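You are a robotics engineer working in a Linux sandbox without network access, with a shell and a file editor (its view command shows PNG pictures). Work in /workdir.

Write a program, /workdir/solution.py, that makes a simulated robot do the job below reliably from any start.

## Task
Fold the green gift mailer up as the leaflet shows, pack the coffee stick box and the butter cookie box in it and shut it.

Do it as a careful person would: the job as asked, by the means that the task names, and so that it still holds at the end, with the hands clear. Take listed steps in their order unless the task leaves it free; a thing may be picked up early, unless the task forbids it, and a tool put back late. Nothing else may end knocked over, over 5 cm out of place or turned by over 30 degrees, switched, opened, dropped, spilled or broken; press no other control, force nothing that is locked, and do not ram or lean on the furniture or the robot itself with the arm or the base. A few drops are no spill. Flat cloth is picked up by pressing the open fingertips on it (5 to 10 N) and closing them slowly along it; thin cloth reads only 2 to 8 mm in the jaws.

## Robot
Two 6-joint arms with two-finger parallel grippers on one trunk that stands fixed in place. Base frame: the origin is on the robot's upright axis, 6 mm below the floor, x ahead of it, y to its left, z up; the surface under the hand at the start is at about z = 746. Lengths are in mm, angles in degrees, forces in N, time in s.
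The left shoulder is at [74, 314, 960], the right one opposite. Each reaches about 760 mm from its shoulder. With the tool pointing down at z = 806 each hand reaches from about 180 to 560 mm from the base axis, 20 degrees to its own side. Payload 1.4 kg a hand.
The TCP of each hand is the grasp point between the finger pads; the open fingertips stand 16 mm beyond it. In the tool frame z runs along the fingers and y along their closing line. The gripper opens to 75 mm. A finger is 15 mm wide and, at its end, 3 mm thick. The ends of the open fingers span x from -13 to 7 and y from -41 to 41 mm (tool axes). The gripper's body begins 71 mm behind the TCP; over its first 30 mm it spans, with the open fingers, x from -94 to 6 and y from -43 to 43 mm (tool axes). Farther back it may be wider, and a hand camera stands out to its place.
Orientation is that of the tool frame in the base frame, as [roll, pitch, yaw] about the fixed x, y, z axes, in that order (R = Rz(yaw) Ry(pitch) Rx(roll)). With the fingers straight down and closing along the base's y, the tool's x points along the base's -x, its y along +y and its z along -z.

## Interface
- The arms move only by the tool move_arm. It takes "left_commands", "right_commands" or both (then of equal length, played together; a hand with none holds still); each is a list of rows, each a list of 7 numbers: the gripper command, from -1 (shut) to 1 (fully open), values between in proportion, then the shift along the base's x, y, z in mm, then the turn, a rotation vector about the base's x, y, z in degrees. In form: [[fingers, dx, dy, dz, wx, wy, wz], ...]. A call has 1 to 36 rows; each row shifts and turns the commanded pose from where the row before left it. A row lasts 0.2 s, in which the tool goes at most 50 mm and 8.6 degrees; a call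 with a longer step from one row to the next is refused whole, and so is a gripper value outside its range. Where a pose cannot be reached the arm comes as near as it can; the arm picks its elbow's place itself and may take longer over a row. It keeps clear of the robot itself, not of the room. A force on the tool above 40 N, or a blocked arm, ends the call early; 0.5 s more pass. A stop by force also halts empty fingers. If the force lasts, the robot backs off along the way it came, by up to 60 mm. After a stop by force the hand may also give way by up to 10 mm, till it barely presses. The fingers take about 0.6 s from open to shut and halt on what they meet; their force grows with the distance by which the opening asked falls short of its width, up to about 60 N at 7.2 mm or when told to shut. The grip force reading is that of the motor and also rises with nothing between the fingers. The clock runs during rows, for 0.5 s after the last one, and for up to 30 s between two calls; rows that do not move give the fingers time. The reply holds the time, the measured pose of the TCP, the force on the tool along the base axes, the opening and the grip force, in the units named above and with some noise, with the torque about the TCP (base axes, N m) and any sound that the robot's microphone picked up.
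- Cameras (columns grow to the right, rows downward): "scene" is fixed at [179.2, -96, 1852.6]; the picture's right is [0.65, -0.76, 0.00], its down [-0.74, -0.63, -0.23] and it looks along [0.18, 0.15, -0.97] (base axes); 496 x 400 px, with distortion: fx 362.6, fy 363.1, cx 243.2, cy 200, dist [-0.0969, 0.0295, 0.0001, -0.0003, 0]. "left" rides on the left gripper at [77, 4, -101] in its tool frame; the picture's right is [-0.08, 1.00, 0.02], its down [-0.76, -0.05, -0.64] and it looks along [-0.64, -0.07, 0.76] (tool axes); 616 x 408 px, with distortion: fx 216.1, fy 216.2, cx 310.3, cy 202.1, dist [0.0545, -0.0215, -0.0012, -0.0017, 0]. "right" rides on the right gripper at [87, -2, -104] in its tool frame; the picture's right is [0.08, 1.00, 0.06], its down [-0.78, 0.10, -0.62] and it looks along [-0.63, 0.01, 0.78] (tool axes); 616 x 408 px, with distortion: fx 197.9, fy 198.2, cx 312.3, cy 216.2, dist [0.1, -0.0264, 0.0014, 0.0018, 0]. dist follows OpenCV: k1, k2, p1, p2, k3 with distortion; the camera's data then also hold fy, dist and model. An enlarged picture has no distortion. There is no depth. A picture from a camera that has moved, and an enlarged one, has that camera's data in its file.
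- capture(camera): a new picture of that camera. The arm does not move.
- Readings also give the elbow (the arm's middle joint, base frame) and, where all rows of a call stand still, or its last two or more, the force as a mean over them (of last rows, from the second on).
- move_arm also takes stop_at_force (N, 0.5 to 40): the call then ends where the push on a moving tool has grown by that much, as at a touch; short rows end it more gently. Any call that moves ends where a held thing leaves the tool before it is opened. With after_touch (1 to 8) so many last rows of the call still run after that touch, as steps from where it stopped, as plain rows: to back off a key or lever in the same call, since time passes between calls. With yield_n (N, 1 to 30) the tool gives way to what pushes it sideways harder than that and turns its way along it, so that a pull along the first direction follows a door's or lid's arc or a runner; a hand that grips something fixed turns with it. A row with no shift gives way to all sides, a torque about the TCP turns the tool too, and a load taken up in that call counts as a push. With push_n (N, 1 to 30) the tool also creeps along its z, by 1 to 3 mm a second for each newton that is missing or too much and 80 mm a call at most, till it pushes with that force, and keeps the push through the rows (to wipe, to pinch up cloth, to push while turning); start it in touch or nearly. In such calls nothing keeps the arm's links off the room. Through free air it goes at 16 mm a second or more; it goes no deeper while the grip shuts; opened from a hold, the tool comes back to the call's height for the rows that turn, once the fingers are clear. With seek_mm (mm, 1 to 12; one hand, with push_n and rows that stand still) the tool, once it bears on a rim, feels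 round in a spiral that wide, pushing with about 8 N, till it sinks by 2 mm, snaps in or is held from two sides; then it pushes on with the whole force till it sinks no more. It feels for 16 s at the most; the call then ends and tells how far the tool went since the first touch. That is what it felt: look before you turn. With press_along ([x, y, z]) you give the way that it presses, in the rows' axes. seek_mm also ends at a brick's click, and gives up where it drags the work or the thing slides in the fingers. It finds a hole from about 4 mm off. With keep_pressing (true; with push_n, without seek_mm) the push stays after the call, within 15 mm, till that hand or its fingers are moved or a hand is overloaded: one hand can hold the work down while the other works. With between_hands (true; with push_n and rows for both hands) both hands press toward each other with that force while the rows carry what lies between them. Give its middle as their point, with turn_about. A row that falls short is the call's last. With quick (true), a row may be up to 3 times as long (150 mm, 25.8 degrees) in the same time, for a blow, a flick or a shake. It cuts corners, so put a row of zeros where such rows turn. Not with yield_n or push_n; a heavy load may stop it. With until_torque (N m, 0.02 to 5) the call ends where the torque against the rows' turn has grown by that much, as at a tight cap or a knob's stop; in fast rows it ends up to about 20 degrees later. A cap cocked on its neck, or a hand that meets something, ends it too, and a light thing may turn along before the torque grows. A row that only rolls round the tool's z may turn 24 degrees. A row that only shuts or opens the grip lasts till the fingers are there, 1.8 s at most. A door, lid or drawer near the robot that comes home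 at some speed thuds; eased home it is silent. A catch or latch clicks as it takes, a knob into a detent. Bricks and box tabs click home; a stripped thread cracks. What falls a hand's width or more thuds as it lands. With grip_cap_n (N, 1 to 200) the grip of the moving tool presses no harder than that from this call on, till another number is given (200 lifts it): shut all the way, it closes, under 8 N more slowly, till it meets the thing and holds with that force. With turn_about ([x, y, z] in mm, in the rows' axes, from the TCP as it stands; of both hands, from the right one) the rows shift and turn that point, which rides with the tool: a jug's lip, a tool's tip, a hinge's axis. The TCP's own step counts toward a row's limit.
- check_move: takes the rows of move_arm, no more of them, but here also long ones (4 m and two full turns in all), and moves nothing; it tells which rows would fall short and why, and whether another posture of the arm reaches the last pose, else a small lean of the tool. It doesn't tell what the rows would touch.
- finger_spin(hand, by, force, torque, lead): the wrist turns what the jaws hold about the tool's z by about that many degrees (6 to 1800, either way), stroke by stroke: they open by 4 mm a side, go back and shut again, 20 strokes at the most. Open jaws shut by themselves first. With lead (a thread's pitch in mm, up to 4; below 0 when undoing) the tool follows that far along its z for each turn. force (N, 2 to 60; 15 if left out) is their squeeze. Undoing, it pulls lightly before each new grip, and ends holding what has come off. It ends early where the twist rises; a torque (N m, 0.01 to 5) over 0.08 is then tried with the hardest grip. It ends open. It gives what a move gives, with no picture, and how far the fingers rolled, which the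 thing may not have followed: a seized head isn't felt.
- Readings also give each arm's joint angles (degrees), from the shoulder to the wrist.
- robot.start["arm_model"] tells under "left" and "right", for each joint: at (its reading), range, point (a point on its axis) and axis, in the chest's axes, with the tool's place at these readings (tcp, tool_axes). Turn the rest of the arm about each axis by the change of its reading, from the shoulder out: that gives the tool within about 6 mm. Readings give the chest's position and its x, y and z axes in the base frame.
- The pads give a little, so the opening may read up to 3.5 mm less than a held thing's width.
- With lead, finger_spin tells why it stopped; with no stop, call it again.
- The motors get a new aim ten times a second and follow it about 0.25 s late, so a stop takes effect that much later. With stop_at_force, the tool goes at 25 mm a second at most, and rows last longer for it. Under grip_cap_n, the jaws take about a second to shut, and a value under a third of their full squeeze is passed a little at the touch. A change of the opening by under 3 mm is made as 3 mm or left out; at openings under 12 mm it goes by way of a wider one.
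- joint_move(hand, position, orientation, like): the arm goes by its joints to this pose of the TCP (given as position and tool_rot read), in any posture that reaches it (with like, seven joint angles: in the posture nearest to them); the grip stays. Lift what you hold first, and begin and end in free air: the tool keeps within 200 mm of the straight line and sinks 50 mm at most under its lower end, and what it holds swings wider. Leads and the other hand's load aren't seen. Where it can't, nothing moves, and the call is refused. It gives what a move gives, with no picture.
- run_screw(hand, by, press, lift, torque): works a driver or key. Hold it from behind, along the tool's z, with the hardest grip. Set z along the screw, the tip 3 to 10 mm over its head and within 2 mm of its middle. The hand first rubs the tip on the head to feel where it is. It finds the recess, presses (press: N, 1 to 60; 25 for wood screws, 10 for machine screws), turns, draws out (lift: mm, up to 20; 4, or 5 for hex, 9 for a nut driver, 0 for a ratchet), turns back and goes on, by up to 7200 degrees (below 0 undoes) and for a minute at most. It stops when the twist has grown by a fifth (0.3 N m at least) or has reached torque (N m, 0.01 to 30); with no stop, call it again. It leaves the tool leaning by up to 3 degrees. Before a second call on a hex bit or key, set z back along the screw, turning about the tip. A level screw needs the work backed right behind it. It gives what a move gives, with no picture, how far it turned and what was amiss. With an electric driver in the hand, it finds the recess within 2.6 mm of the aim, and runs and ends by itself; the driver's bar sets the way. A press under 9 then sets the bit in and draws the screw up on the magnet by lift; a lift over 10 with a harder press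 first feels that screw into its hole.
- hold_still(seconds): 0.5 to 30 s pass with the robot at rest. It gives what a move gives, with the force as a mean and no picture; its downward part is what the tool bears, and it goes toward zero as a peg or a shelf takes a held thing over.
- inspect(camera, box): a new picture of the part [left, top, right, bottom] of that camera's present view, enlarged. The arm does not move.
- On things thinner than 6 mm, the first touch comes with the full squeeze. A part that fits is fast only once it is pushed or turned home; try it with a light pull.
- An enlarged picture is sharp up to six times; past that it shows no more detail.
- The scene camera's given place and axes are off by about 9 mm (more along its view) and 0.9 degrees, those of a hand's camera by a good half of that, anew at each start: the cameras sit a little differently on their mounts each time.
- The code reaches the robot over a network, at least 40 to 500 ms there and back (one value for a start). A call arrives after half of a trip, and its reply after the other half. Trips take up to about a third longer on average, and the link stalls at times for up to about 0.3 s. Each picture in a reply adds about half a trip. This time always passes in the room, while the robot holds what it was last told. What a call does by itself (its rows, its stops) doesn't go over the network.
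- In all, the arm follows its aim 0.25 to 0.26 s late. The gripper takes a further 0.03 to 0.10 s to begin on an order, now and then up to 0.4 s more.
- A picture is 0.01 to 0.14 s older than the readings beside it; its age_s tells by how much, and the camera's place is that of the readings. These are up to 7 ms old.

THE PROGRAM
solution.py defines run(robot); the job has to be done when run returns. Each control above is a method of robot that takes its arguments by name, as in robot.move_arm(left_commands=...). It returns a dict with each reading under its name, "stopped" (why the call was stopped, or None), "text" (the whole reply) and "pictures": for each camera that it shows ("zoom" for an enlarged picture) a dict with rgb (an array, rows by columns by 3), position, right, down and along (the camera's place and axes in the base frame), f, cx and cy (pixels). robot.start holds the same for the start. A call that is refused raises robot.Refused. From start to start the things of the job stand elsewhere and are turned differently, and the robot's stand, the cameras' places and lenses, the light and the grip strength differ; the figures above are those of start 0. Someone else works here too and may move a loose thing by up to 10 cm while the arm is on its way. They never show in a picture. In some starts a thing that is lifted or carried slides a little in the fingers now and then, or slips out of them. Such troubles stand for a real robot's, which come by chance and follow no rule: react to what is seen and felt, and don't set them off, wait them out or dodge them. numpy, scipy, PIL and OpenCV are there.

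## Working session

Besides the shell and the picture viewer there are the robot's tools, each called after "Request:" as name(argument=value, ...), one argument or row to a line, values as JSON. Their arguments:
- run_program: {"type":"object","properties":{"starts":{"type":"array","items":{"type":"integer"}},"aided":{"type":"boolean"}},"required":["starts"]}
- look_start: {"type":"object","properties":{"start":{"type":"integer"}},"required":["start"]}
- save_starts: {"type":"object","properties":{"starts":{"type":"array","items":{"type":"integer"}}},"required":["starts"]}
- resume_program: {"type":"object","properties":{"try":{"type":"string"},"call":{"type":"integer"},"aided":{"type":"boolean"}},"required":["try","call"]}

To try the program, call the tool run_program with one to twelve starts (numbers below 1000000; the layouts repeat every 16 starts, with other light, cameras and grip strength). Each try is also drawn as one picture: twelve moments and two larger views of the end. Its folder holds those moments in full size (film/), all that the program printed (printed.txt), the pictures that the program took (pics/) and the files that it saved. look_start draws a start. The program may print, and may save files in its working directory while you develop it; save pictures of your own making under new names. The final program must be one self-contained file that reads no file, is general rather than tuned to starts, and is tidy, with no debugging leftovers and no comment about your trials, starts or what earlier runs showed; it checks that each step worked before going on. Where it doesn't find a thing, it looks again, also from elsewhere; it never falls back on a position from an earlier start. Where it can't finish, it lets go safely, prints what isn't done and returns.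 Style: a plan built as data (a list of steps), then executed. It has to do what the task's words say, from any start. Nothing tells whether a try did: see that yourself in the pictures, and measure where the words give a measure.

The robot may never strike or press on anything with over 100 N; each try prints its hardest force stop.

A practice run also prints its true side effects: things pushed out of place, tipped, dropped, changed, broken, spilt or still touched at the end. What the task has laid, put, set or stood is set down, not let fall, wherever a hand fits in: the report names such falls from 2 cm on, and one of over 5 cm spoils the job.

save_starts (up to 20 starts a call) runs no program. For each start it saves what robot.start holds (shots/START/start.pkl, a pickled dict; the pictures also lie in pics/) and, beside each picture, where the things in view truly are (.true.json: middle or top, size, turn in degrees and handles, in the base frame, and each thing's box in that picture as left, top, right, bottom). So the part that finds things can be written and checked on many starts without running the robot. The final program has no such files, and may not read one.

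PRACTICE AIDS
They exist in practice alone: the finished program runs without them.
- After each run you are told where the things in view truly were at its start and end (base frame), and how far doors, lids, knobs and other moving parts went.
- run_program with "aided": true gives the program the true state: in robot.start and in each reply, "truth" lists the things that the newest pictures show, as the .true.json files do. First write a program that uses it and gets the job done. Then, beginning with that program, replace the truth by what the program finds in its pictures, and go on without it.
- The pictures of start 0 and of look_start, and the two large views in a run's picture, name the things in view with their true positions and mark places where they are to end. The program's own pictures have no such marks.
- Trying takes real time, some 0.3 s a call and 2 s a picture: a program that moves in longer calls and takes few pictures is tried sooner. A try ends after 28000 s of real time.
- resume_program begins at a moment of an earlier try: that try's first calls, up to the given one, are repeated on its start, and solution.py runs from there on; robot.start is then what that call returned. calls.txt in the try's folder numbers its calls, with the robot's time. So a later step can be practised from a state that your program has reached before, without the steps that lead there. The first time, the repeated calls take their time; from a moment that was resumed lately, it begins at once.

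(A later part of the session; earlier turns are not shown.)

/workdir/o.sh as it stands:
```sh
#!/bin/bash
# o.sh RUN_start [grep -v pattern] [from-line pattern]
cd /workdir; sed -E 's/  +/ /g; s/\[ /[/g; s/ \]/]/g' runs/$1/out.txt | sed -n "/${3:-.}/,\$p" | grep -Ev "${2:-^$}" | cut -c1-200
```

```bash
cd /workdir && ./o.sh 051_start49 'cal |^$|NOTE None' | awk '/STEP/{s=$0} /fol /{if(s~/back ear/)next} {print}' | cut -c1-150 | head -120
```

```text
[525] RESUMED [0. 0. -0.3 0.1 -0.1 -0.1 0.2]
[526] STEP 17 fold the left back ear in try 1 time 852.9 real 777
[551] PEEK over moved [-0.2 -0.5 0. 0.1] tilt 0 Lfe=90 Lbe=156
[563] LOOK 0.87 moved [0.1 -0.4 -0.] err [0.3 0.2 0. -0.1] Lfe 97/90! Lbe 91/92
[564] STEP 18 fold the right back ear in try 1 time 909.5 real 844
[588] PEEK over moved [-0.3 -0.4 0. 0.1] tilt 0 Lfe=90 Rbe=158
[600] LOOK 0.88 moved [0.4 -0.5 -0.] err [0.7 -0.1 0. -0.1] Lfe 96/90! Rbe 92/92
[601] STEP 19 set the front wall upright try 1 time 964.6 real 909
[611] pinched 2.0
[620] LOOK 0.89 moved [6.5 0.3 0.8] err [0.9 -0.3 0. -0.2] front 80/80 Lfe 96/90!
[621] STEP 19 set the front wall upright try 2 time 1022.7 real 983
[630] pinched 2.0
[639] LOOK 0.9 moved [3.2 -0.2 0.7] err [0.7 0.1 0. -0.3] front 80/80 Lfe 96/90!
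[640] STEP 19 set the front wall upright try 3 time 1078.8 real 1058
[649] pinched 2.0
[658] LOOK 0.9 moved [4.4 0.5 0.3] err [0.7 -0.7 0. -0.1] front 80/80 Lfe 96/90!
[659] STEP 20 straighten the blank try 1 time 1135.6 real 1129
[663] LOOK 0.91 moved [-0.7 0.8 0.1] err [-0.1 0.1 0. -0.] Lfe 96/90!
[663] off [12.7 -11.3 -0.6]
[676] LOOK 0.89 moved [-2.2 3.4 0.3] err [0.1 0.3 0. -0.1] Lfe 96/90!
[676] off [2.2 -3.4 -0.3]
[677] STEP 21 raise and lock the left side wall try 1 time 1162.6 real 1156
[686] pinched 2.0
[693] LOOK 0.86 moved [0.5 1.7 0.1] err [0.6 1.2 0. -0.] back 26/26 lid 0/0 Lbe 90/nan
[701] pinched 2.2
[710] LOOK 0.87 moved [0. -1.7 0.7] err [0.2 -0.5 0. -0.1] back 59/59 lid 0/0 Lfe 96/90! Rbe 74/nan
[720] pinched 2.2
[729] LOOK 0.84 moved [-0.2 1.4 -0.4] err [-0.3 0.7 0. -0.2] back 86/87 lid 1/0 Lbe 76/nan
[735] fol [-15. 203. 11.3] [-1.4 2.6 -1.3] 0.69 0.0
[737] PEEK rocked moved [1.5 -3.1 9. 0.8] tilt 6 Router=6
[740] fol [-15. 195.5 32.6] [-0.7 2.4 -0.8] 1.23 0.0
[742] fol [-15. 181.3 55.9] [-0.3 -1.1 -0.3] 1.74 0.0
[743] fol [-15. 165.4 72.1] [-1.1 -0.1 -3.2] 1.88 10.0
[744] fol [-15. 147.3 85.6] [-2.4 0.7 -2.6] 2.29 39.8
[745] fol [-15. 127. 94.4] [-4.3 -2.6 0.8] 2.69 70.0
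[746] fol [-15. 105.7 98.1] [-4.9 0.6 -3.8] 2.33 74.0
[747] fol [-15. 84.7 96.8] [-2.1 6. -7.2] 2.19 74.2
[748] fol [-15. 84.7 96.8] [-2.7 4. -6.9] 2.11 74.2
[749] fol [-15. 65.3 90.8] [-2.5 4.9 -6.3] 1.7 74.2
[750] fol [-15. 57.4 90.1] [0.5 1.3 -2.7] 0.74 68.2
[751] fol [-15. 49.6 87.1] [1. 1. 0.3] 0.27 56.2
[752] fol [-15. 45.1 79.3] [-0.8 1.5 -1.] 0.6 51.4
[753] fol [-15. 42. 69.1] [-1.3 1.9 -1.4] 0.64 51.4
[754] fol [-15. 41.3 58.9] [-1.3 1.9 -1.1] 0.56 48.2
[755] fol [-15. 43.5 47.3] [-1.5 0.4 -1.5] 0.54 45.4
[756] fol [-15. 48.7 36.5] [-1.2 0.2 0.2] 0.38 40.3
[757] fol [-15. 56.7 27.3] [-0.2 -0.7 1.8] 0.62 32.3
[759] PEEK curled moved [-0.7 -5.7 0. 3.4] tilt 0 Lbe=94 Louter=4 Ltop=145 Linner=10 Rbe=73
[761] seat 20 4 60 2 2.8 [-11.1 79.9 25.6]
[762] seat 10 0 60 2 2.3 [-10.6 80.7 25.3]
[762] TROUBLE the left side wall did not roll over
[765] PEEK trouble moved [0.9 -3.6 0. 1.9] tilt 0 Lfe=91 Lbe=92 Louter=5 Ltop=86 Linner=7
[770] LOOK 0.68 moved [0.6 -2.8 1.6] err [-0.8 0.3 0. -0.1] back 87/88 Louter 9/nan Ltop 25/86 Linner 70/7
[771] STEP 21 raise and lock the left side wall try 2 time 1291.5 real 1399
[777] fol [-15. 147.1 53.6] [-3.9 -4.2 3.4] 1.8 73.6
[779] PEEK rocked moved [0.8 -0.5 0. 0.2] tilt 0 Lfe=88 Lbe=91 Louter=6 Ltop=87 Linner=8
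[782] fol [-15. 141.9 60.8] [-3. -2.5 0.8] 0.96 73.6
[783] fol [-15. 134. 69.4] [-0.9 -0.9 -1.3] 0.38 73.6
[784] fol [-15. 124.7 76.8] [-0.4 0.4 -1.8] -0.04 73.6
[785] fol [-15. 114.3 82.9] [-1.1 0.5 0.8] -0.19 73.6
[786] fol [-15. 102.9 87.5] [-0.7 -0.3 -0.] 0.25 73.6
[787] fol [-15. 90.7 90.4] [-0.7 0.2 0.1] 0.19 73.6
[788] fol [-15. 78.1 91.5] [-0.8 1.6 0.1] 0.35 73.6
[789] fol [-15. 65.3 90.8] [-1.2 3.1 -2.] 0.85 73.6
[790] fol [-15. 57.4 90.1] [-1.7 1.4 -0.4] 0.87 67.6
[791] fol [-15. 49.6 87.1] [-2.2 2. -1.8] 1.03 55.7
[792] fol [-15. 45.1 79.3] [-1.1 -0.2 0.2] 0.95 50.8
[793] fol [-15. 42. 69.1] [0.1 1.2 1.3] 1.15 50.8
[794] fol [-15. 41.3 58.9] [0.8 0.9 0.1] 1.52 50.8
[795] fol [-15. 43.5 47.3] [-5.4 3. -4.5] 1.74 45.6
[796] fol [-15. 48.7 36.5] [0.5 -1.1 -0.8] 0.88 39.6
[797] fol [-15. 56.7 27.3] [-0.8 -1.4 2.1] 0.88 31.6
[799] PEEK curled moved [0.9 -1.8 0. 1.1] tilt 0 Lfe=88 Lbe=91 Louter=4 Ltop=86 Linner=10
[801] seat 20 4 60 2 2.4 [-11.6 84.1 19.1]
[802] seat 10 0 60 2 2.0 [-11.5 84.1 18.9]
[802] TROUBLE the left side wall did not roll over
[805] PEEK trouble moved [2.6 -1. 0. 0.2] tilt 0 Lfe=89 Lbe=91 Louter=4 Ltop=86 Linner=10
[810] LOOK 0.65 moved [3.4 1. 0.2] err [0.7 2.1 0. -0.] back 87/89 Louter 9/nan Ltop 25/86 Linner 72/10
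[811] STEP 21 raise and lock the left side wall try 3 time 1342.1 real 1494
[817] fol [-15. 146. 53.1] [-3.3 -4. 6.5] 1.83 74.2
[819] PEEK rocked moved [-0.8 -2. 0. 0.] tilt 0 Lfe=89 Lbe=91 Louter=5 Ltop=86 Linner=10
[822] fol [-15. 141. 60.4] [-5.7 -2.1 2.1] 1.28 74.2
[823] fol [-15. 133.2 68.9] [-1.5 -0.3 1.3] 0.96 74.2
[824] fol [-15. 124.1 76.4] [-2.9 -0.5 -0.4] 1.14 74.2
[825] fol [-15. 113.8 82.5] [-2.3 -0.8 -0.4] 0.98 74.2
[826] fol [-15. 102.6 87.1] [-2.3 -0.2 -1.3] 0.66 74.2
[827] fol [-15. 90.5 90.1] [-1.9 1.4 -0.2] 0.28 74.2
[828] fol [-15. 78. 91.4] [-2. 2.2 -0.8] 0.68 74.2
[829] fol [-15. 65.3 90.8] [-2.6 2.2 -1.] 1.02 74.2
[830] fol [-15. 57.4 90.1] [-2.3 2.1 -0.4] 1.17 68.2
[831] fol [-15. 49.6 87.1] [-2.9 2.6 -0.7] 1.44 55.8
[832] fol [-15. 45.1 79.3] [-3.4 2.8 -0.7] 1.69 50.8
[833] fol [-15. 42. 69.1] [-3.6 2.2 -0.2] 1.85 50.8
[834] fol [-15. 41.3 58.9] [-2.3 2.4 -0.8] 1.97 50.8
[835] fol [-15. 43.5 47.3] [-3.4 -0.2 0.] 2.01 47.8
[836] fol [-15. 48.7 36.5] [-3.6 2.5 -0.9] 2.21 39.7
[837] fol [-15. 56.7 27.3] [-4.1 0.2 -1.6] 2.17 31.7
[839] PEEK curled moved [-0.7 -2. 0. 1.1] tilt 0 Lfe=89 Lbe=91 Louter=5 Ltop=86 Linner=10
[841] seat 20 4 60 2 2.4 [-15.5 83.4 20.1]
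[842] seat 10 0 60 2 2.0 [-13. 84.7 19.8]
[842] TROUBLE the left side wall did not roll over
[845] PEEK trouble moved [1.8 -0.7 0. -0.6] tilt 0 Lfe=89 Lbe=91 Louter=5 Ltop=86 Linner=10
[850] LOOK 0.71 moved [1.3 0.4 -0.6] err [-0.2 1.2 0. -0.1] back 88/89 Louter 9/nan Ltop 29/86 Linner 69/10
[851] STEP 21 raise and lock the left side wall try 4 time 1391.9 real 1591
[856] fol [-15. 145.3 53.3] [-3.5 -2.8 2.1] 1.84 74.3
[858] PEEK rocked moved [0.3 -1. 0. 0.] tilt 0 Lfe=88 Lbe=91 Louter=5 Ltop=86 Linner=10
[861] fol [-15. 140.4 60.5] [-5.9 -0.9 -2.5] 1.3 74.3
[862] fol [-15. 132.7 69.] [-1.2 0.2 -3.6] 0.81 74.3
[863] fol [-15. 123.7 76.4] [-0.3 -0.3 -2.6] 0.37 74.3
[864] fol [-15. 113.5 82.4] [-0.5 0.6 -0.2] -0.18 74.3
[865] fol [-15. 102.3 87.1] [-2.4 2. -3.1] 0.04 74.3
[866] fol [-15. 90.4 90.1] [-1.8 0.9 -2.7] -0.16 74.3
[867] fol [-15. 77.9 91.3] [0.4 1.7 -1.5] -0.66 74.3
[868] fol [-15. 65.3 90.8] [-0.3 2.3 -1.8] -0.66 74.3
[869] fol [-15. 57.4 90.1] [-0.2 0.6 -0.7] -0.73 68.3
[870] fol [-15. 49.6 87.1] [-0.3 1.2 -0.7] -0.78 56.4
[871] fol [-15. 45.1 79.3] [-0.6 0.7 -0.2] -0.66 51.4
[872] fol [-15. 42. 69.1] [0. 1.5 -0.2] -0.5 51.4
[873] fol [-15. 41.3 58.9] [0.3 0.1 -0.2] -0.37 48.2
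[874] fol [-15. 43.5 47.3] [-0.8 2.7 -0.6] -0.22 45.4
```

```bash
cd /workdir && ls && wc -l dev/*.py && cat dev/fold.py
```

```text
__pycache__
bak
dev
dr.sh
last.sh
mk.sh
mont.py
o.sh
pics
runs
shots
show_truth.py
solution.py
start0
v.py
   300 dev/arms.py
   129 dev/base.py
   341 dev/calib.py
   118 dev/devtools.py
   123 dev/dry.py
     7 dev/ed.py
   427 dev/fold.py
    24 dev/lg.py
    11 dev/off.py
   446 dev/plan.py
   391 dev/vision.py
    26 dev/vt.py
  2343 total


# ---------------------------------------------------------------- handling the mailer

CORNER = vec(6, 0, 16)
HOLD = 18.0
PRYING = ((13, 17, 5), (17, 22, 5), (22, 26, 5), (17, 17, 5))
UPRIGHT_LID, ROUND_LID = 240, 320
DOUBLE_WALL = {"outer": 90.0, "top": 82.0, "inner": 98.0, "front ear": 90.0, "back ear": 90.0}


def attitude(camera, lean=0.0, toward=X, tilt=0.0):
    """Tool axes: fingers down, the hand's top leaning toward its camera and then tilted toward another side."""
    return turn(cross(Z, toward) * tilt) @ turn(cross(Z, camera) * lean) @ axes(-Z, camera)


def finger(R, toward, gap):
    """The end of the finger that stands on the given side, in the tool frame."""
    return CORNER + np.sign(R[:, 1] @ toward) * (gap / 2 + 1.1) * Y


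def springs_to(angle):
    """Where a crease comes to rest once it has been folded so far."""
    return 0.56 * (angle - 8)


class Hinge:
    """Polar places about a crease: `out` points along the panel at no angle, `up` the way that it folds."""

    def __init__(self, origin, out, up):
        self.origin, self.out, self.up = np.asarray(origin, float), out, up

    def along(self, angle):
        return cos(angle) * self.out + sin(angle) * self.up

    def ahead(self, angle):
        return self.along(angle + 90)

    def point(self, angle, radius, behind=HALF):
        return self.origin + radius * self.along(angle) - behind * self.ahead(angle)


class Hands:
    """What the hands can do with the mailer. Places and forces are given in the mailer's frame."""

    def __init__(self, robot):
        self.body, self.place = Body(robot), pose(p=BEFORE)
        self.angles, self.unsure = dict.fromkeys(CREASES, 0.0), {}
        self.holding, self.pinched, self.pries = {}, {}, 0

    def at(self, point, R, gap=None, force=(0, 0, 0), tip=CORNER):
        T = self.place @ pose(R, np.asarray(point, float) - R @ tip)
        return Station(T, gap, self.place[:3, :3] @ np.asarray(force, float), tip)

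    def tip(self, side, tip=CORNER):
        return apply(inv(self.place) @ self.body.arms[side].tool, tip)

    def hinge(self, name, x=0.0, y=0.0):
        """The crease of a panel as it now lies, at the place along it that the flat blank has at x or y."""
        panel = PANELS[name]
        T = frames(np.eye(4), self.angles)[panel.parent]
        return Hinge(apply(T, panel.pivot + (x, y, 0)), T[:3, :3] @ cross(Z, panel.axis), T[:3, 2])

    def move(self, side, stations, speed=20.0, **options):
        self.body.move(speed, **options, **{side: stations})

    def reach(self, side, station, height):
        """Takes a free hand over the given height to a station."""
        self.body.travel(self.place[2, 3] + height, **{side: station})
        self.body.settle(side)

    def aside(self, *sides, height=100, shift=(0, 0, 0)):
        """Takes hands to where they look at the mailer from its sides, not both along the plane of its front wall."""
        x = {"left": -80 if "front" in self.unsure else -25, "right": -25}
        self.body.travel(self.place[2, 3] + height, **{
            side: self.at((vec(x[side], 215, 120) + shift) * (1, sign(side), 1), attitude(-X, 8, sign(side) * Y, 33), 0)
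            for side in sides})

    def wide(self, side, T):
        """A pose moved out to the hand's own side, so far that the hand can turn without meeting the upright lid."""
        lacking = (self.angles["back"] > 45) * max(ROUND_LID - sign(side) * apply(inv(self.place) @ T, TIP)[1], 0)
        return pose(p=sign(side) * lacking * self.place[:3, 1]) @ T

    def skirt(self, side, station, height):
        """Takes a hand over the given height and round the upright lid to a station."""
        level = self.place[2, 3] + height
        if self.angles["back"] > 45:
            start, over = self.body.arms[side].station.raised(level), station.raised(level)
            self.move(side, [start, Station(self.wide(side, start.T))], 30)
            self.body.travel(level, **{side: Station(self.wide(side, over.T), station.gap)})
            self.move(side, [over, station], 30)
        self.reach(side, station, height)

    def clears_mailer(self, T):
        """Whether the open hand keeps off the mailer's raised parts with the tool at this pose."""
        points = np.vstack([apply(P, PANELS[name].points) for name, P in frames(self.place, self.angles).items()])
        points = apply(inv(T), points[points[:, 2] > self.place[2, 3] + 10])
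        return not any(((points > piece.min(0) - 10) & (points < piece.max(0) + 10)).all(1).any()
                       for piece in hand_pieces(WIDE) + CAMERA_PIECES)

    def look(self, busy=None):
        """Measures where the mailer lies, and the creases that may have changed, with all cameras that are free."""
        free = [side for side in SIDES if side not in (busy, *self.holding, *self.pinched)]
        for shift in ((0, 0, 0), (-30, 50, 50), (20, 90, 20)):
            if free:
                self.aside(*free, shift=shift)
            outline = corners_of(frames(self.place, self.angles))
            views = [self.body.view(camera, None if any(shift) else outline).find_card(self.place[:3, 3])
                     for camera in ("scene", *free)]
            for far in (False, True):
                sighting = Sighting(views, self.place, self.angles)
                share = sighting.measure(self.unsure, far)
                judge(self, sighting, share)  # dev
                if share > 0.42:
                    self.place, self.angles, self.unsure = sighting.place, sighting.angles, {}
                    return True
        raise Trouble("the mailer cannot be made out")

    def hold(self, side, point, height, R=None):
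        """Presses the mailer onto the table, the hand tilted out of the other one's way."""
        point, R = vec(*point, HALF)[:3], attitude(-X, 0, sign(side) * Y, 36) if R is None else R
        self.reach(side, self.at(point + 7 * Z, R, 0, tip=TIP), height)
        self.holding[side] = self.at(point - 2 * Z, R, 0, -HOLD * Z, TIP)
        self.move(side, [self.at(point - 2 * Z, R, tip=TIP), self.holding[side]], 5)

    def push(self, side, station, speed):
        """Moves a hand that pushes on the mailer. If the other one holds it down, that one leans against the push."""
        held = self.holding.get(other(side))
        brace = {other(side): [Station(held.T, None, held.push[:3] - vec(0.6, 0.6, 0) * station.push[:3])]} if held else {}
        self.body.move(speed, **{side: [station]}, **brace)

    def let_go(self, *sides, gap=None, rise=30):
        """Ends the hands' push, opens them and draws them back along their fingers."""
        tools = {side: self.body.arms[side].tool for side in sides}
        for side in sides:
            self.holding.pop(side, None)
            self.pinched.pop(side, None)
        self.body.move(**{side: [Station(T)] for side, T in tools.items()})
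        self.body.move(12, **{side: [Station(T, gap), Station(T @ pose(p=-Z * rise))] for side, T in tools.items()})

    def follow(self, side, path, speed=9.0, more=0.5):
        """Pushes along a path of (point, axes, opening, tip, way, expected force), harder where the hand lags or strays."""
        arm, shift = self.body.arms[side], np.zeros(3)
        for point, R, gap, tip, way, force, *besides in path:
            for _ in range(3):
                self.push(side, self.at(point + shift, R, gap, max(force + more, 0) * way + sum(besides), tip), speed)
                push, off = self.place[:3, :3] @ way, point - self.tip(side, tip)
                say('  fol', point, -off, force + more, arm.opening)
                if np.linalg.norm(off) > 28:
                    raise Trouble(f"the {side} hand is off its path")
                lag, astray = off @ way, off - (off @ way) * way
                more = float(np.clip(more + 0.7 * lag / (push @ arm.compliance() @ push), -3, 4))
                shift = np.clip(0.6 * (shift + astray), -12, 12)
                if (lag < 6 or more == 4) and np.linalg.norm(astray) < 9:
                    break
        return more

    def pinch(self, side, panel, grip, height, approach=45, thickness=2 * HALF):
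        """Takes a panel by its faces. `grip` is the tool's pose on the flat blank."""
        T = frames(self.place, self.angles)[panel] @ grip
        self.reach(side, Station(T @ pose(p=-approach * Z), 30), height)
        self.move(side, [Station(T, 30)], 15)
        self.body.settle(side)
        self.move(side, [Station(T, 0)] * 3, squeeze=60)
        self.body.wait(0.5)
        self.pinched[side] = (panel, grip)
        say('   pinched', self.body.arms[side].opening)
        if not 0.27 * thickness < self.body.arms[side].opening < thickness + 3:
            raise Trouble(f"the {side} hand missed the {panel}")

    def pinching(self, side, angles, press=0.0, on=(0, 0)):
        """The station of a pinching hand for these angles, as it presses a point of the floor onto the table."""
        panel, grip = self.pinched[side]
        T = frames(self.place, angles)[panel] @ grip
        return Station(T, 0, -press * Z, apply(inv(T) @ self.place, (*on, 0)))

    def bend(self, side, goals, press, on):
        """Takes the pinched panel along as creases turn to their goals."""
        count = max(math.ceil(sum(abs(goal - self.angles[name]) for name, goal in goals.items()) / 6), 1)
        path = [self.pinching(side, {n: a + (goals.get(n, a) - a) * k / count for n, a in self.angles.items()}, press, on)
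                for k in range(count + 1)]
        self.move(side, path[:1])
        self.body.play({side: path[1:]}, 36)
        self.angles.update(goals)

    def drag(self, press, lean, **ways):
        """Presses fingertips on a thing and takes it along, as each hand named follows its points in the base frame."""
        def station(side, k, rise, force=(0, 0, 0)):
            inward = self.body.arms[side].inward(ways[side][k])
            R = attitude(sign(side) * Y, lean, unit(inward), np.interp(np.linalg.norm(inward), (380, 600, 690), (0, 38, 58)))
            return Station(pose(R, ways[side][k] + rise * Z - R @ CORNER), 0, force, CORNER)

        def lag(side, k):
            return (ways[side][k] - apply(self.body.arms[side].tool, CORNER)) * (1, 1, 0)

        self.body.travel(self.place[2, 3] + 85, **{side: station(side, 0, 10) for side in ways})
        self.body.settle(*ways, within=2)
        self.holding = {side: station(side, 0, -2, -press * Z) for side in ways}
        self.body.move(5, **{side: [station(side, 0, -2), self.holding[side]] for side in ways})
        more = {side: np.zeros(3) for side in ways}
        for k in [*range(1, min(map(len, ways.values())) - 1), *[-1] * 5]:
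            pulls = {side: more[side] + 0.4 * press * lag(side, k) / max(np.linalg.norm(lag(side, k)), 10) for side in ways}
            self.body.move(16, **{side: [station(side, k, -2, pulls[side] - press * Z)] for side in ways})
            more = {side: np.clip(more[side] + 0.07 * lag(side, k), -3, 3) for side in ways}
            if k == -1 and max(np.linalg.norm(lag(side, k)) for side in ways) < 4:
                break
        self.let_go(*ways)

    def pry(self, side, hinge, length, rest, camera, lean, tilt, height):
        """Lifts a panel with one hand: one finger presses beside the crease, the other takes the cut edge along."""
        span = length * cos(rest) + HALF * sin(rest)
        gap = min(WIDE, span + 20)
        heel = hinge.origin + (span + 3.4 - gap) * hinge.out + HALF * Z
        self.pries = np.random.default_rng().integers(100)  # dev
        squeeze, press, rows = PRYING[self.pries % len(PRYING)]
        self.pries += 1

        def station(angle, rise, force=0.0, share=0.0, asked=gap, width=gap):
            R = attitude(camera, lean, -hinge.out, angle)
            tip = finger(R, -hinge.out, width)
            return Station(self.at(heel + rise * Z, R, tip=tip).T, asked, -force * Z, tip * vec(1, 1 - 2 * share, 1))

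        self.reach(side, station(-4.5, 8), height)
        self.move(side, [station(-4.5, 0), station(-3.5, -1, press, 0.25)], 4)
        self.move(side, [station(-3.5, -1, press, 0.15, span - 6, gap - 5)] * 2, squeeze=squeeze)
        self.body.wait(0.5)
        caught = self.body.arms[side].opening - span  # dev
        self.body.play({side: [station(a, -1, press, -0.1, span - 6, gap - 5 - a / 10) for a in np.linspace(1, tilt, rows)]}, 36)
        say('  PRY', length, round(rest), (squeeze, press, rows), caught, self.body.arms[side].opening - span)
        self.move(side, [station(tilt, -1, 5), station(tilt, 0), station(tilt - 10, 15)])

    def fold_over(self, side, hinge, length, rest, goal, camera, lean, tilt, most, wait, height):
        """Gets the shut fingers behind a raised edge and folds its panel so far over that it springs back upright."""
        R = attitude(camera, lean, hinge.out, tilt)
        tip = finger(R, -hinge.out, 2.2)

        def place(angle, back=0.0):
            point = hinge.point(angle, length) + back * hinge.out - 15 * hinge.along(max(angle, 79.5 - tilt))
            return vec(*point[:2], max(point[2], 2))

        self.reach(side, self.at(place(rest, 9 + 15 * sin(10 + tilt)), R, 0, tip=tip), height)
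        self.follow(side, [(place(a), R, 0, tip, hinge.ahead(a), most * (a - rest) / (goal - rest)) for a in spaced(rest, goal, 14)])
        self.body.wait(wait)
        peek(self, 'over', side)  # dev
        self.move(side, [self.at(place(goal - 4), R, tip=tip)])
        self.move(side, [self.at(place(a), R, tip=tip) for a in (140, 125, 105, 85, 70)], 12)
        self.let_go(side, rise=45)
        self.aside(side)
        self.let_go(other(side), rise=45)

    def pinch_front_ear(self, side):
        """Takes a front ear from above, and tells how far the wrist can roll with it."""
        s, ear = sign(side), f"{side} front ear"

        def possible(grip, angle):
            return self.body.arms[side].reaches(frames(self.place, {"front": 84, ear: angle})[ear] @ grip)

        grips = [tip_at((-54 - 28, s * (85 + 38), 0), X, way * Y) for way in (-s, s)]
        grip = grips[0] if possible(grips[0], self.angles[ear]) else grips[1]
        self.pinch(side, ear, grip, 80)
        return max((angle for angle in range(42, 163, 4) if possible(grip, angle)), default=self.angles[ear])

    def roll_front_ear(self, side):
        """Rolls the hand with a pinched front ear, so far that the ear springs back to a right angle."""
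        ear, wall, on = f"{side} front ear", self.angles["front"], (-50, sign(side) * 55)
        most = self.pinch_front_ear(side)
        self.bend(side, {"front": 80}, 8, on)
        self.bend(side, {ear: most}, 8, on)
        self.body.wait(3)
        self.bend(side, {ear: 0.58 * most}, 8, on)
        self.bend(side, {"front": min(wall, 88)}, 4, on)
        self.let_go(side, gap=30, rise=55)

    def holds_back(self, side):
        return side in self.pinched and self.pinched[side][0] == f"{side} back ear" and self.body.arms[side].opening > 0.8

    def raise_back(self, last):
        """Raises the back wall hand over hand by its standing ears. The hand `last` is left holding it."""
        for side, lean, goal in ((last, 24, 27), (other(last), 19, 60), (last, 20, 87)):
            s, ear, lean = sign(side), f"{side} back ear", lean - self.angles["back"]
            if self.angles["back"] < goal - 5:
                self.unsure = {"back": (0, 96), "lid": (-3, 9), ear: (60, 108)}
                if not self.holds_back(side):
                    grip = tip_at((54 + 28, s * (85 + 30), 0), vec(sin(lean), -s * cos(lean), 0), -X, (-3, 0, 5))
                    self.pinch(side, ear, grip, 90)
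                self.bend(side, {ear: 70}, 6, (45, s * 70))
                if other(side) in self.pinched:
                    self.let_go(other(side), gap=30, rise=60)
                    self.angles[f"{other(side)} back ear"] = 86.0
                self.bend(side, {"back": goal}, 8, (45, s * 70))
                self.unsure = {"back": (goal - 15, goal + 8), "lid": (-3, 9), f"{other(side)} back ear": (69, 99)}
                self.look()
                self.pinched[side] = (ear, inv(frames(self.place, self.angles)[ear]) @ self.body.arms[side].aim)

    def curl(self, side):
        """Curls a side flap up and over the ears with one finger. The other hand rocks the mailer to let it in."""
        s = sign(side)
        outer = Hinge((-15, s * 88, 0), s * Y, Z)

        def step(wall, curl, tilt, gap, overlap=17):
            whole = wall + curl
            crease = outer.point(wall, 63.2, 0) + 6.9 * outer.along(wall + curl / 2)
            point = crease + 60 * outer.along(whole) - 2.5 * outer.ahead(whole) - overlap * outer.along(max(whole, 79.5 - tilt))
            R = attitude(-X, 24, s * Y, tilt)
            return vec(*point[:2], max(point[2], 2)), R, gap, finger(R, -s * Y, gap), outer.ahead(min(whole, 180)), whole / 80

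        holder, on = other(side), (20, -s * 50)
        level = self.pinching(holder, self.angles)
        rest = vec(self.angles[f"{side} outer"], self.angles[f"{side} top"] + self.angles[f"{side} inner"])
        if 2 * rest[0] + rest[1] < 22:
            rocked = about(apply(self.place, (0, -s * 89.5, -HALF)), self.place[:3, 0], s * 6.5) @ level.T
            self.move(holder, [level, Station(rocked)], 10)
            rest = vec(7, 8)
        path = [step(wall, curl, 40, np.interp(wall + curl, (57, 99), (0, 74)), np.interp(wall + curl, (15, 62), (17, 22)))
                for wall, curl in (rest + ((80, 68) - rest) * k for k in (0, *np.linspace(0.1, 1, 8)))]
        path += [step(*row) for row in ((85, 66, 40, 68, 21), (90, 66, 40, 56, 21), (90, 78, 35, 51, 20), (90, 92, 25, 50, 19),
                                        (90, 105, 15, 49, 18), (90, 120, 5, 46, 17), (90, 135, 0, 40, 16), (90, 150, 0, 32, 15))]
        point, R, gap, tip = path[0][:4]
        self.reach(side, self.at(point + 25 * outer.along(max(rest.sum() - 90, 0)), R, gap, tip=tip), 90)
        more = self.follow(side, path[:1])
        peek(self, 'rocked', side)  # dev
        self.holding[holder] = self.pinching(holder, self.angles, 12, on)
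        self.move(holder, [level, self.holding[holder]], 10)
        self.body.clicks = 0
        self.follow(side, path[1:], 12, more)
        peek(self, 'curled', side)  # dev

    def seat(self, side):
        """Squeezes the double wall, and lets the fingers slide down it till both its tabs have clicked into their slots."""
        s, arm = sign(side), self.body.arms[side]

        def pinch(width, tilt, squeeze, press):
            R = attitude(-X, 21, s * Y, tilt)
            self.move(side, [self.at((-10, s * 90.6, 18), R, 0, -press * Z, finger(R, s * Y, width))] * 2, 6, squeeze=squeeze)
            say('  seat', width, tilt, squeeze, press, arm.opening, self.tip(side))

        for tilt in (4, 8, 10):
            pinch(20, tilt, 60, 2)
            if arm.opening < 13:
                break
        for tilt in (0, 0, -2, 2):
            for squeeze, press in ((60, 2), (15, 8), (15, 16), (11, 18)):
                if self.body.clicks < 2:
                    pinch(10, tilt, squeeze, press)
                    if not 6 < arm.opening < 13:
                        raise Trouble(f"the {side} side wall did not roll over")
        if self.body.clicks < 2:
            raise Trouble(f"the tabs of the {side} side wall did not click")
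        pinch(10, 0, 60, 4)
        self.pinched[side] = ("floor", inv(self.place) @ arm.aim)

    def hold_wall(self, side):
        """Holds a locked side wall, and the tray by it, right where it stands."""
        R = attitude(-X, 21)
        grip = pose(R, vec(-10, sign(side) * 84.6, 24) - R @ CORNER)
        if side not in self.pinched:
            self.pinch(side, "floor", grip, 100, 55, 10)
        self.pinched[side] = ("floor", pose(p=(self.tip(side) - apply(grip, CORNER)) * (1, 0, 1)) @ grip)
        self.move(side, [self.pinching(side, self.angles)])

    def hold_tuck(self, side):
        s = sign(side)
        self.pinch(side, "tuck", tip_at((248, s * 25, 0), (-cos(40), -s * sin(40), 0), s * Y), UPRIGHT_LID, 55)
        self.bend(side, {}, 6, (50, s * 10))

    def swing_wing(self, side, most):
        """Swings a wing of the upright lid round with one finger, pinches it toward the lid and lets it spring back."""
        s, wing = sign(side), self.hinge(f"{side} wing", x=170)
        R, rest = attitude(-s * Y, -45), self.angles[f"{side} wing"]

        def step(angle):
            gap = float(np.interp(angle, (120, 145), (50, 31)))
            return wing.point(angle, 37, 2.5), R, gap, finger(R, -X, gap), wing.ahead(angle), min((angle - rest) / 12, 2.6)

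        point, _, gap, tip = step(rest - 22)[:4]
        self.reach(side, self.at((point[0], s * 155, point[2]), R, gap, tip=tip), 110)
        self.move(side, [self.at(point, R, tip=tip)])
        self.follow(side, [step(angle) for angle in spaced(rest, 145, 20)], 12)
        gap = 3 + 37 * sin(most)
        self.move(side, [self.at(wing.point(180, 37 * -cos(most), -2.6), R, gap, tip=finger(R, X, gap))] * 3, 8, squeeze=60)
        self.body.wait(1)
        self.move(side, [self.at(step(angle)[0], R, 50, tip=tip) for angle in (120, 90, 60)]
                  + [self.at((25, s * 155, point[2]), R, tip=tip)], 15)

    def roll_tuck(self, side):
        """Rolls the hand with the pinched tuck flap as far as the wrist goes."""
        arm = self.body.arms[side]
        most = max(a for a in range(50, 100, 2) if arm.reaches(self.pinching(side, {**self.angles, "tuck": a}).T))
        self.bend(side, {"tuck": most}, 0, (54, 0))
        self.body.wait(3)
        self.bend(side, {"tuck": springs_to(most)}, 0, (54, 0))
        self.let_go(side, gap=30, rise=55)

    def draw_lid(self, side):
        """One finger draws the lid down by its tuck flap and steers that in, while the other comes to press the lid home."""
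        s, rest = sign(side), vec(self.angles["lid"], self.angles["tuck"])

        def spot(panel, x, lid, tuck):
            return apply(frames(np.eye(4), {**self.angles, "lid": lid, "tuck": tuck})[panel], (x, s * 15, -2.5))

        def draw(lid, tuck):
            R, point = attitude(s * Y, 40), spot("tuck", 256, lid, tuck)
            ways = np.degrees([spot("tuck", 256, lid + 1, tuck) - point, spot("tuck", 256, lid, tuck + 1) - point])
            moments = (260, 190) * np.clip(((lid, tuck) - rest) / 35, 0, 1)
            return point, R, 50, np.linalg.pinv(ways) @ moments, finger(R, -X, 50)

        def press(lid, tilt, gap, tucking):
            R = attitude(s * Y, 40, -X, tilt)
            return spot("lid", 172, lid, 0), R, gap, finger(R, X, gap), vec(-cos(lid), 0, -sin(lid)), 4, tucking * X

        self.reach(side, self.at(*draw(rest[0], rest[1] - 15)), UPRIGHT_LID - 15)
        more = np.zeros(3)
        for row in (rest, rest + (11, 4), rest + (22, 8), (33, rest[1] + 15), (37, 68), (40, 82), (43, 96), (47, 108), (51, 115)):
            point, R, gap, force, tip = draw(*row)
            for _ in range(3):
                self.push(side, self.at(point, R, gap, force + more, tip), 12)
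                lag = (point - self.tip(side, tip)) * (1, 0, 1)
                say('  draw', vec(*row), -lag, force, more)
                more = np.clip(more + lag * (0.1, 0, 0.2), -3, 3)
                if np.linalg.norm(lag) < 5:
                    break
        more = self.follow(side, [press(lid, lid - 50, 50, 5.5) for lid in (54, 58, 62, 66)], 12)
        peek(self, 'tucked', side)  # dev
        self.follow(side, [press(*row) for row in ((70, 12, 56, 2), (75, 2, 62, 0), (81, -6, 68, 0), (87, -10, 72, 0),
                                                   (92, -10, 72, 0), (96, -10, 72, 0))], 12, more)
        self.body.wait(20)
        self.let_go(side, rise=40)
```

```bash
cd /workdir && cat dev/arms.py
```

```text
# ---------------------------------------------------------------- the arms

TIP = vec(0, 0, 16)
WIDE = 75.0
EASY = vec(0, 30, 100, 45, 90, 0)
CAMERA_PIECES = [block((-15, 85), (-7, 7), (-126, -110)), block((66, 104), (-17, 17), (-124, -86))]
SHOULDER_BEAM = block((-50, 160), (-400, 400), (780, 850))


class Trouble(Exception):
    """A step did not work."""


def carried(R, offset):
    """Turns a twist in the axes R, about a point `offset` short of the tool, into the tool's own twist."""
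    A = np.zeros((6, 6))
    A[:3, :3] = A[3:, 3:] = R
    A[:3, 3:] = np.radians(np.cross(R.T, offset)).T
    return A


def between(a, b, share):
    """The pose part way from a to b, with the fingertips on a straight line."""
    R = turn(turn_of(b[:3, :3] @ a[:3, :3].T) * share) @ a[:3, :3]
    return pose(R, (1 - share) * apply(a, TIP) + share * apply(b, TIP) - R @ TIP)


def rows_needed(a, b, speed, spin=7.0):
    far = max(np.linalg.norm(b[:3, 3] - a[:3, 3]), np.linalg.norm(apply(b, TIP) - apply(a, TIP)))
    return max(1, math.ceil(far / speed - 1e-6), math.ceil(np.linalg.norm(twist_between(a, b)[3:]) / spin - 1e-6))


class Station:
    """Where a hand is to be: its pose, its opening (None keeps it) and the force with which a point of it pushes."""

    def __init__(self, T, gap=None, force=(0, 0, 0), point=TIP):
        self.T, self.gap = T, gap
        self.push = np.r_[force, cross(T[:3, :3] @ np.asarray(point, float), force)]

    def toward(self, goal, share):
        gap = self.gap if goal.gap is None else self.gap + (goal.gap - self.gap) * share
        station = Station(between(self.T, goal.T, share), gap)
        station.push = self.push + (goal.push - self.push) * share
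        return station

    def path_to(self, goal, count):
        return [self.toward(goal, k / count) for k in range(1, count + 1)]

    def raised(self, level):
        return Station(pose(p=Z * max(0, level - apply(self.T, TIP)[2])) @ self.T, self.gap)

    def rows_to(self, goal, speed):
        """The rows that it takes to the goal. The soft joints need some 6 mm of command for each newton."""
        return max(rows_needed(self.T, goal.T, speed), math.ceil(abs(self.toward(goal, 1).gap - self.gap) / 25),
                   math.ceil(np.linalg.norm((goal.push - self.push)[:3] * vec(6, 6, 2.5)) / max(speed, 16) - 1e-6))


class Arm:
    """One arm. Its readings are corrected by a linear model of its errors, which is learnt from pictures."""
    SPREAD = np.r_[[2.0] * 6, [1.5] * 3, [0.7] * 3, [18.0] * 3, [1.5] * 3, 0.15, 0.15, 0.6, 1.2, [0.8] * 6]
    STIFFNESS = vec(80, 80, 80, 10, 10, 10) * 1000

    def __init__(self, start, side):
        self.side, self.chain = side, Chain(start, side)
        self.errors, self.sights = np.zeros(len(self.SPREAD)), []
        self.update(start)
        self.eye = inv(self.reading) @ View(start["pictures"][side]).place
        self.sent, self.station, self.trim = self.reading, Station(self.reading, WIDE), np.zeros(6)

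    @property
    def aim(self):
        return self.station.T

    def update(self, reply):
        def get(name):
            return reply[f"{self.side}_{name}"]

        self.reading = pose(Rot.from_euler("xyz", get("tool_rot"), degrees=True).as_matrix(), get("position"))
        self.q = np.array(get("joint angles"))[Chain.USED]
        self.opening, self.force = get("opening"), np.array(get("contact_force"))

    def terms(self, q):
        """How the tool's pose changes with each error: joint zeros, hand, mount, sag and joint scales."""
        T, J = self.chain.jacobian(q)
        _, points, directions = self.chain.forward(q)
        weights = [((points[1] + points[2]) / 2, 12, 1), ((points[2] + points[3]) / 2, 9, 2), (points[3], 4, 2),
                   (apply(T, (-44, 0, -170)), 7, 4), (apply(T, (-40, 0, -90)), 7, 5)]
        load = [sum(directions[j] @ cross(p - points[j], -Z) * w for p, w, last in weights if last >= j) / 1000
                for j in range(6)]
        return np.hstack([J, carried(T[:3, :3], np.zeros(3)), carried(np.eye(3), T[:3, 3] - vec(400, 0, 750)),
                          (J * load)[:, 1:5], J * (q - EASY) / 100])

    def learn(self):
        """Works the errors out from the sights: where the camera was, how surely, and what the arm read. Gives their misfits."""
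        equations = []
        for seen, certainty, q, reading in self.sights:
            tool = seen @ inv(self.eye)
            A = carried(np.eye(3), tool[:3, 3] - seen[:3, 3])
            doubt = 0.15 * A @ np.linalg.inv(certainty + 1e-4 * np.eye(6)) @ A.T + np.diag([0.16] * 3 + [0.01] * 3)
            equations.append((self.terms(q), np.linalg.inv(doubt), twist_between(reading, tool)))
        self.errors = np.linalg.solve(np.diag(self.SPREAD ** -2) + sum(A.T @ W @ A for A, W, _ in equations),
                                      sum(A.T @ W @ off for A, W, off in equations))
        return [math.sqrt((off - A @ self.errors) @ W @ (off - A @ self.errors)) for A, W, off in equations]

    @property
    def tool(self):
        return nudged(self.reading, self.terms(self.q) @ self.errors)

    def order_for(self, station, q):
        """The pose to command so that the tool stands and pushes as the station says, and its joint angles."""
        q, _ = self.chain.solve(station.T, q)
        q, miss = self.chain.solve(nudged(station.T, -self.terms(q) @ self.errors), q)
        if miss > 50:
            raise Trouble(f"the {self.side} hand cannot follow its way")
        _, J = self.chain.jacobian(q)
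        torque = np.degrees(J[:3]).T @ station.push[:3] + J[3:].T @ station.push[3:]
        bent = q + self.trim + np.degrees(torque / self.STIFFNESS)
        return self.chain.forward(np.clip(bent, self.chain.low, self.chain.high))[0], q

    def rows(self, path):
        """The rows of a call that goes through these stations, and the pose last commanded by them."""
        rows, sent, q = [], self.sent, self.q
        for station in path:
            order, q = self.order_for(station, q)
            step = twist_between(sent, order)
            step /= max(1, np.linalg.norm(step[:3]) / 49, np.linalg.norm(step[3:]) / 8.4)
            sent = nudged(sent, step)
            rows.append([float(np.clip(2 * station.gap / WIDE - 1, -1, 1)), *step.tolist()])
        return rows, sent

    def compliance(self):
        """How far the fingertips give way, in mm for each newton."""
        T, points, directions = self.chain.forward(self.q)
        J = np.cross(directions, apply(T, TIP) - points).T
        return (J / self.STIFFNESS) @ J.T

    def reaches(self, T, margin=3):
        q, _ = self.chain.solve(T, EASY)
        q, miss = self.chain.solve(nudged(T, -self.terms(q) @ self.errors), q)
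        return miss < 0.5 and (q > self.chain.low + margin).all() and (q < self.chain.high - margin).all()

    def inward(self, point):
        """The level way from a point to the shoulder."""
        return (apply(self.chain.chest, self.chain.point[0]) - point) * (1, 1, 0)

    def above(self, station, level, q):
        """A station raised to a level, and drawn toward the shoulder as far as the reach demands; and its joint angles."""
        for back in range(0, 151, 15):
            raised = Station(pose(p=back * unit(self.inward(station.T[:3, 3]))) @ station.T, station.gap).raised(level)
            angles, miss = self.chain.solve(raised.T, q)
            if miss < 3 and angles[2] > 35:
                return raised, angles
        raised = station.raised(level)
        return raised, self.chain.solve(raised.T, q)[0]

    def route(self, goal, level):
        """Stations that go up to a level, swing over by turning the joints evenly, and go down to the goal."""
        goal = self.station.toward(goal, 1)
        if rows_needed(self.aim, goal.T, 25) == 1:
            return self.station.path_to(goal, self.station.rows_to(goal, 25))
        (up, first), (over, last) = self.above(self.station, level, self.q), self.above(goal, level, EASY)
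        count = up.rows_to(over, 45)
        while True:
            swing = [Station(self.chain.forward(first + (last - first) * k / count)[0], goal.gap).raised(level)
                     for k in range(1, count)] + [over]
            if count > 90 or all(rows_needed(a.T, b.T, 46, 7.8) == 1 for a, b in zip([up] + swing, swing)):
                break
            count += 1 + count // 8
        return self.station.path_to(up, self.station.rows_to(up, 30)) + swing + over.path_to(goal, over.rows_to(goal, 25))

    def pieces(self, tool):
        """The arm and hand as convex pieces in the base frame, with the tool at this pose."""
        _, points, directions = self.chain.forward(self.chain.solve(tool, self.q)[0])
        out = sign(self.side) * directions[4]
        wrist = points[4] - out * ((points[4] - points[3]) @ out)
        ball = np.array([unit((x, y, z)) for x in (-1, 0, 1) for y in (-1, 0, 1) for z in (-1, 0, 1) if x or y or z])
        bend = points[2] + 60 * unit(cross(points[3] - points[2], cross(Z, points[3] - points[0])))
        links = [(points[0] - 70 * Z, points[1], 55), (points[1], points[2], 48), (points[2], bend, 48), (bend, points[3], 45),
                 (points[3], points[4], 42), (wrist, wrist + 65 * out, 38)]
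        return ([np.vstack([a + r * ball, b + r * ball]) for a, b, r in links]
                + [apply(tool, piece) for piece in hand_pieces(self.opening) + CAMERA_PIECES])


class Body:
    """Both arms and the cameras."""

    def __init__(self, robot):
        self.robot = robot
        self.arms = {side: Arm(robot.start, side) for side in SIDES}
        self.cameras = {name: View(robot.start["pictures"][name]) for name in (*SIDES, "scene")}
        self.clicks = 0

    def play(self, paths, most=None, **options):
        """Plays, for each hand named, a list of stations, one for each row.

        A hand that pushes gets nowhere, so its rows go in calls too short to count as blocked."""
        count = max(len(path) for path in paths.values())
        paths = {side: path + path[-1:] * (count - len(path)) for side, path in paths.items()}
        most = most or (2 if any(station.push.any() for path in paths.values() for station in path) else 36)
        first = 0
        while first < count:
            call, sent = {}, {}
            for side, path in paths.items():
                call[f"{side}_commands"], sent[side] = self.arms[side].rows(path[first:first + most])
            reply = self.robot.move_arm(**call, **options)
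            self.take(reply)
            for side, path in paths.items():
                self.arms[side].sent, self.arms[side].station = sent[side], path[first:first + most][-1]
            why = reply["stopped"] or next((key for key in reply if "out of reach" in key), None)
            if not why:
                first += most
                continue
            for side in paths:
                arm = self.arms[side]
                arm.sent, arm.station, arm.trim = arm.reading, Station(arm.tool, arm.station.gap), np.zeros(6)
            emptied = re.search(r"row (\d+).*held thing left", why)
            if not emptied:
                raise Trouble(f"a move ended early: {why}")
            first += max(int(emptied[1]) - 1, 0)

    def wait(self, seconds):
        self.take(self.robot.hold_still(seconds=seconds))

    def take(self, reply):
        self.reply = reply
        self.clicks += reply.get("heard", "").count("click")
        for arm in self.arms.values():
            arm.update(reply)

    def move(self, speed=20.0, squeeze=None, **ways):
        """Takes the hands named through their stations together, at up to `speed` mm a row."""
        paths = {side: [self.arms[side].station] for side in ways}
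        for k in range(max(len(way) for way in ways.values())):
            goals = {side: way[min(k, len(way) - 1)] for side, way in ways.items()}
            count = max(paths[side][-1].rows_to(goal, speed) for side, goal in goals.items())
            for side, goal in goals.items():
                paths[side] += paths[side][-1].path_to(goal, count)
        self.play({side: path[1:] for side, path in paths.items()}, **({"grip_cap_n": squeeze} if squeeze else {}))

    def travel(self, level, **goals):
        """Takes free hands up till their fingertips are at a level, over to their stations and down."""
        paths = {side: self.arms[side].route(goal, level) for side, goal in goals.items()}
        for side in goals:
            self.arms[side].trim = np.zeros(6)
        self.play(paths)

    def settle(self, *sides, within=0.8, tries=3):
        """Trims the commands of hands in free air till they stand where they are aimed."""
        for _ in range(tries):
            sides = [side for side in sides
                     if np.abs(apply(self.arms[side].tool, TIP) - apply(self.arms[side].aim, TIP)).max() > within]
            if not sides:
                return
            for side in sides:
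                arm = self.arms[side]
                J = arm.chain.jacobian(arm.q)[1] * vec(1, 1, 1, 0.7, 0.7, 0.7)[:, None]
                off = twist_between(arm.tool, arm.aim) * vec(1, 1, 1, 0.7, 0.7, 0.7)
                step = np.linalg.solve(J.T @ J + 0.1 * np.eye(6), J.T @ off)
                arm.trim = np.clip(arm.trim + 0.85 * step, -2.5, 2.5)
            self.move(**{side: [self.arms[side].station] for side in sides})

    def view(self, camera, points=None):
        """A new picture, enlarged to show just these points if any are given."""
        whole, own = self.cameras[camera], self.arms.get(camera)
        if own:
            whole.place = own.tool @ own.eye
        if points is None:
            view = View(self.robot.capture(camera=camera)["pictures"][camera])
        else:
            pixels = whole.project(points)
            low = np.clip(pixels.min(0) - 28, 0, whole.size - 56)
            box = [*low.tolist(), *np.clip(pixels.max(0) + 28, low + 56, whole.size).tolist()]
            view = View(self.robot.inspect(camera=camera, box=[round(v) for v in box])["pictures"]["zoom"])
        view.place = whole.place
        view.block([apply(own.tool, piece) for piece in hand_pieces(own.opening)] if own else [SHOULDER_BEAM], 5)
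        for arm in self.arms.values():
            if arm is not own:
                view.block(arm.pieces(arm.tool), 5)
        return view


def clears_robot(T):
    """Whether the camera keeps off the robot's front with the tool at this pose."""
    return apply(T, CAMERA_PIECES[1])[:, 0].min() > 185


def other(side):
    return SIDES[side == "left"]


def sign(side):
    return 1 if side == "left" else -1


def tip_at(point, z=-Z, x=-X, tip=TIP):
    """The tool's pose with its fingers along z, its camera toward x and the given point of the hand at `point`."""
    R = axes(z, x)
    return pose(R, np.asarray(point, float) - R @ np.asarray(tip, float))
```

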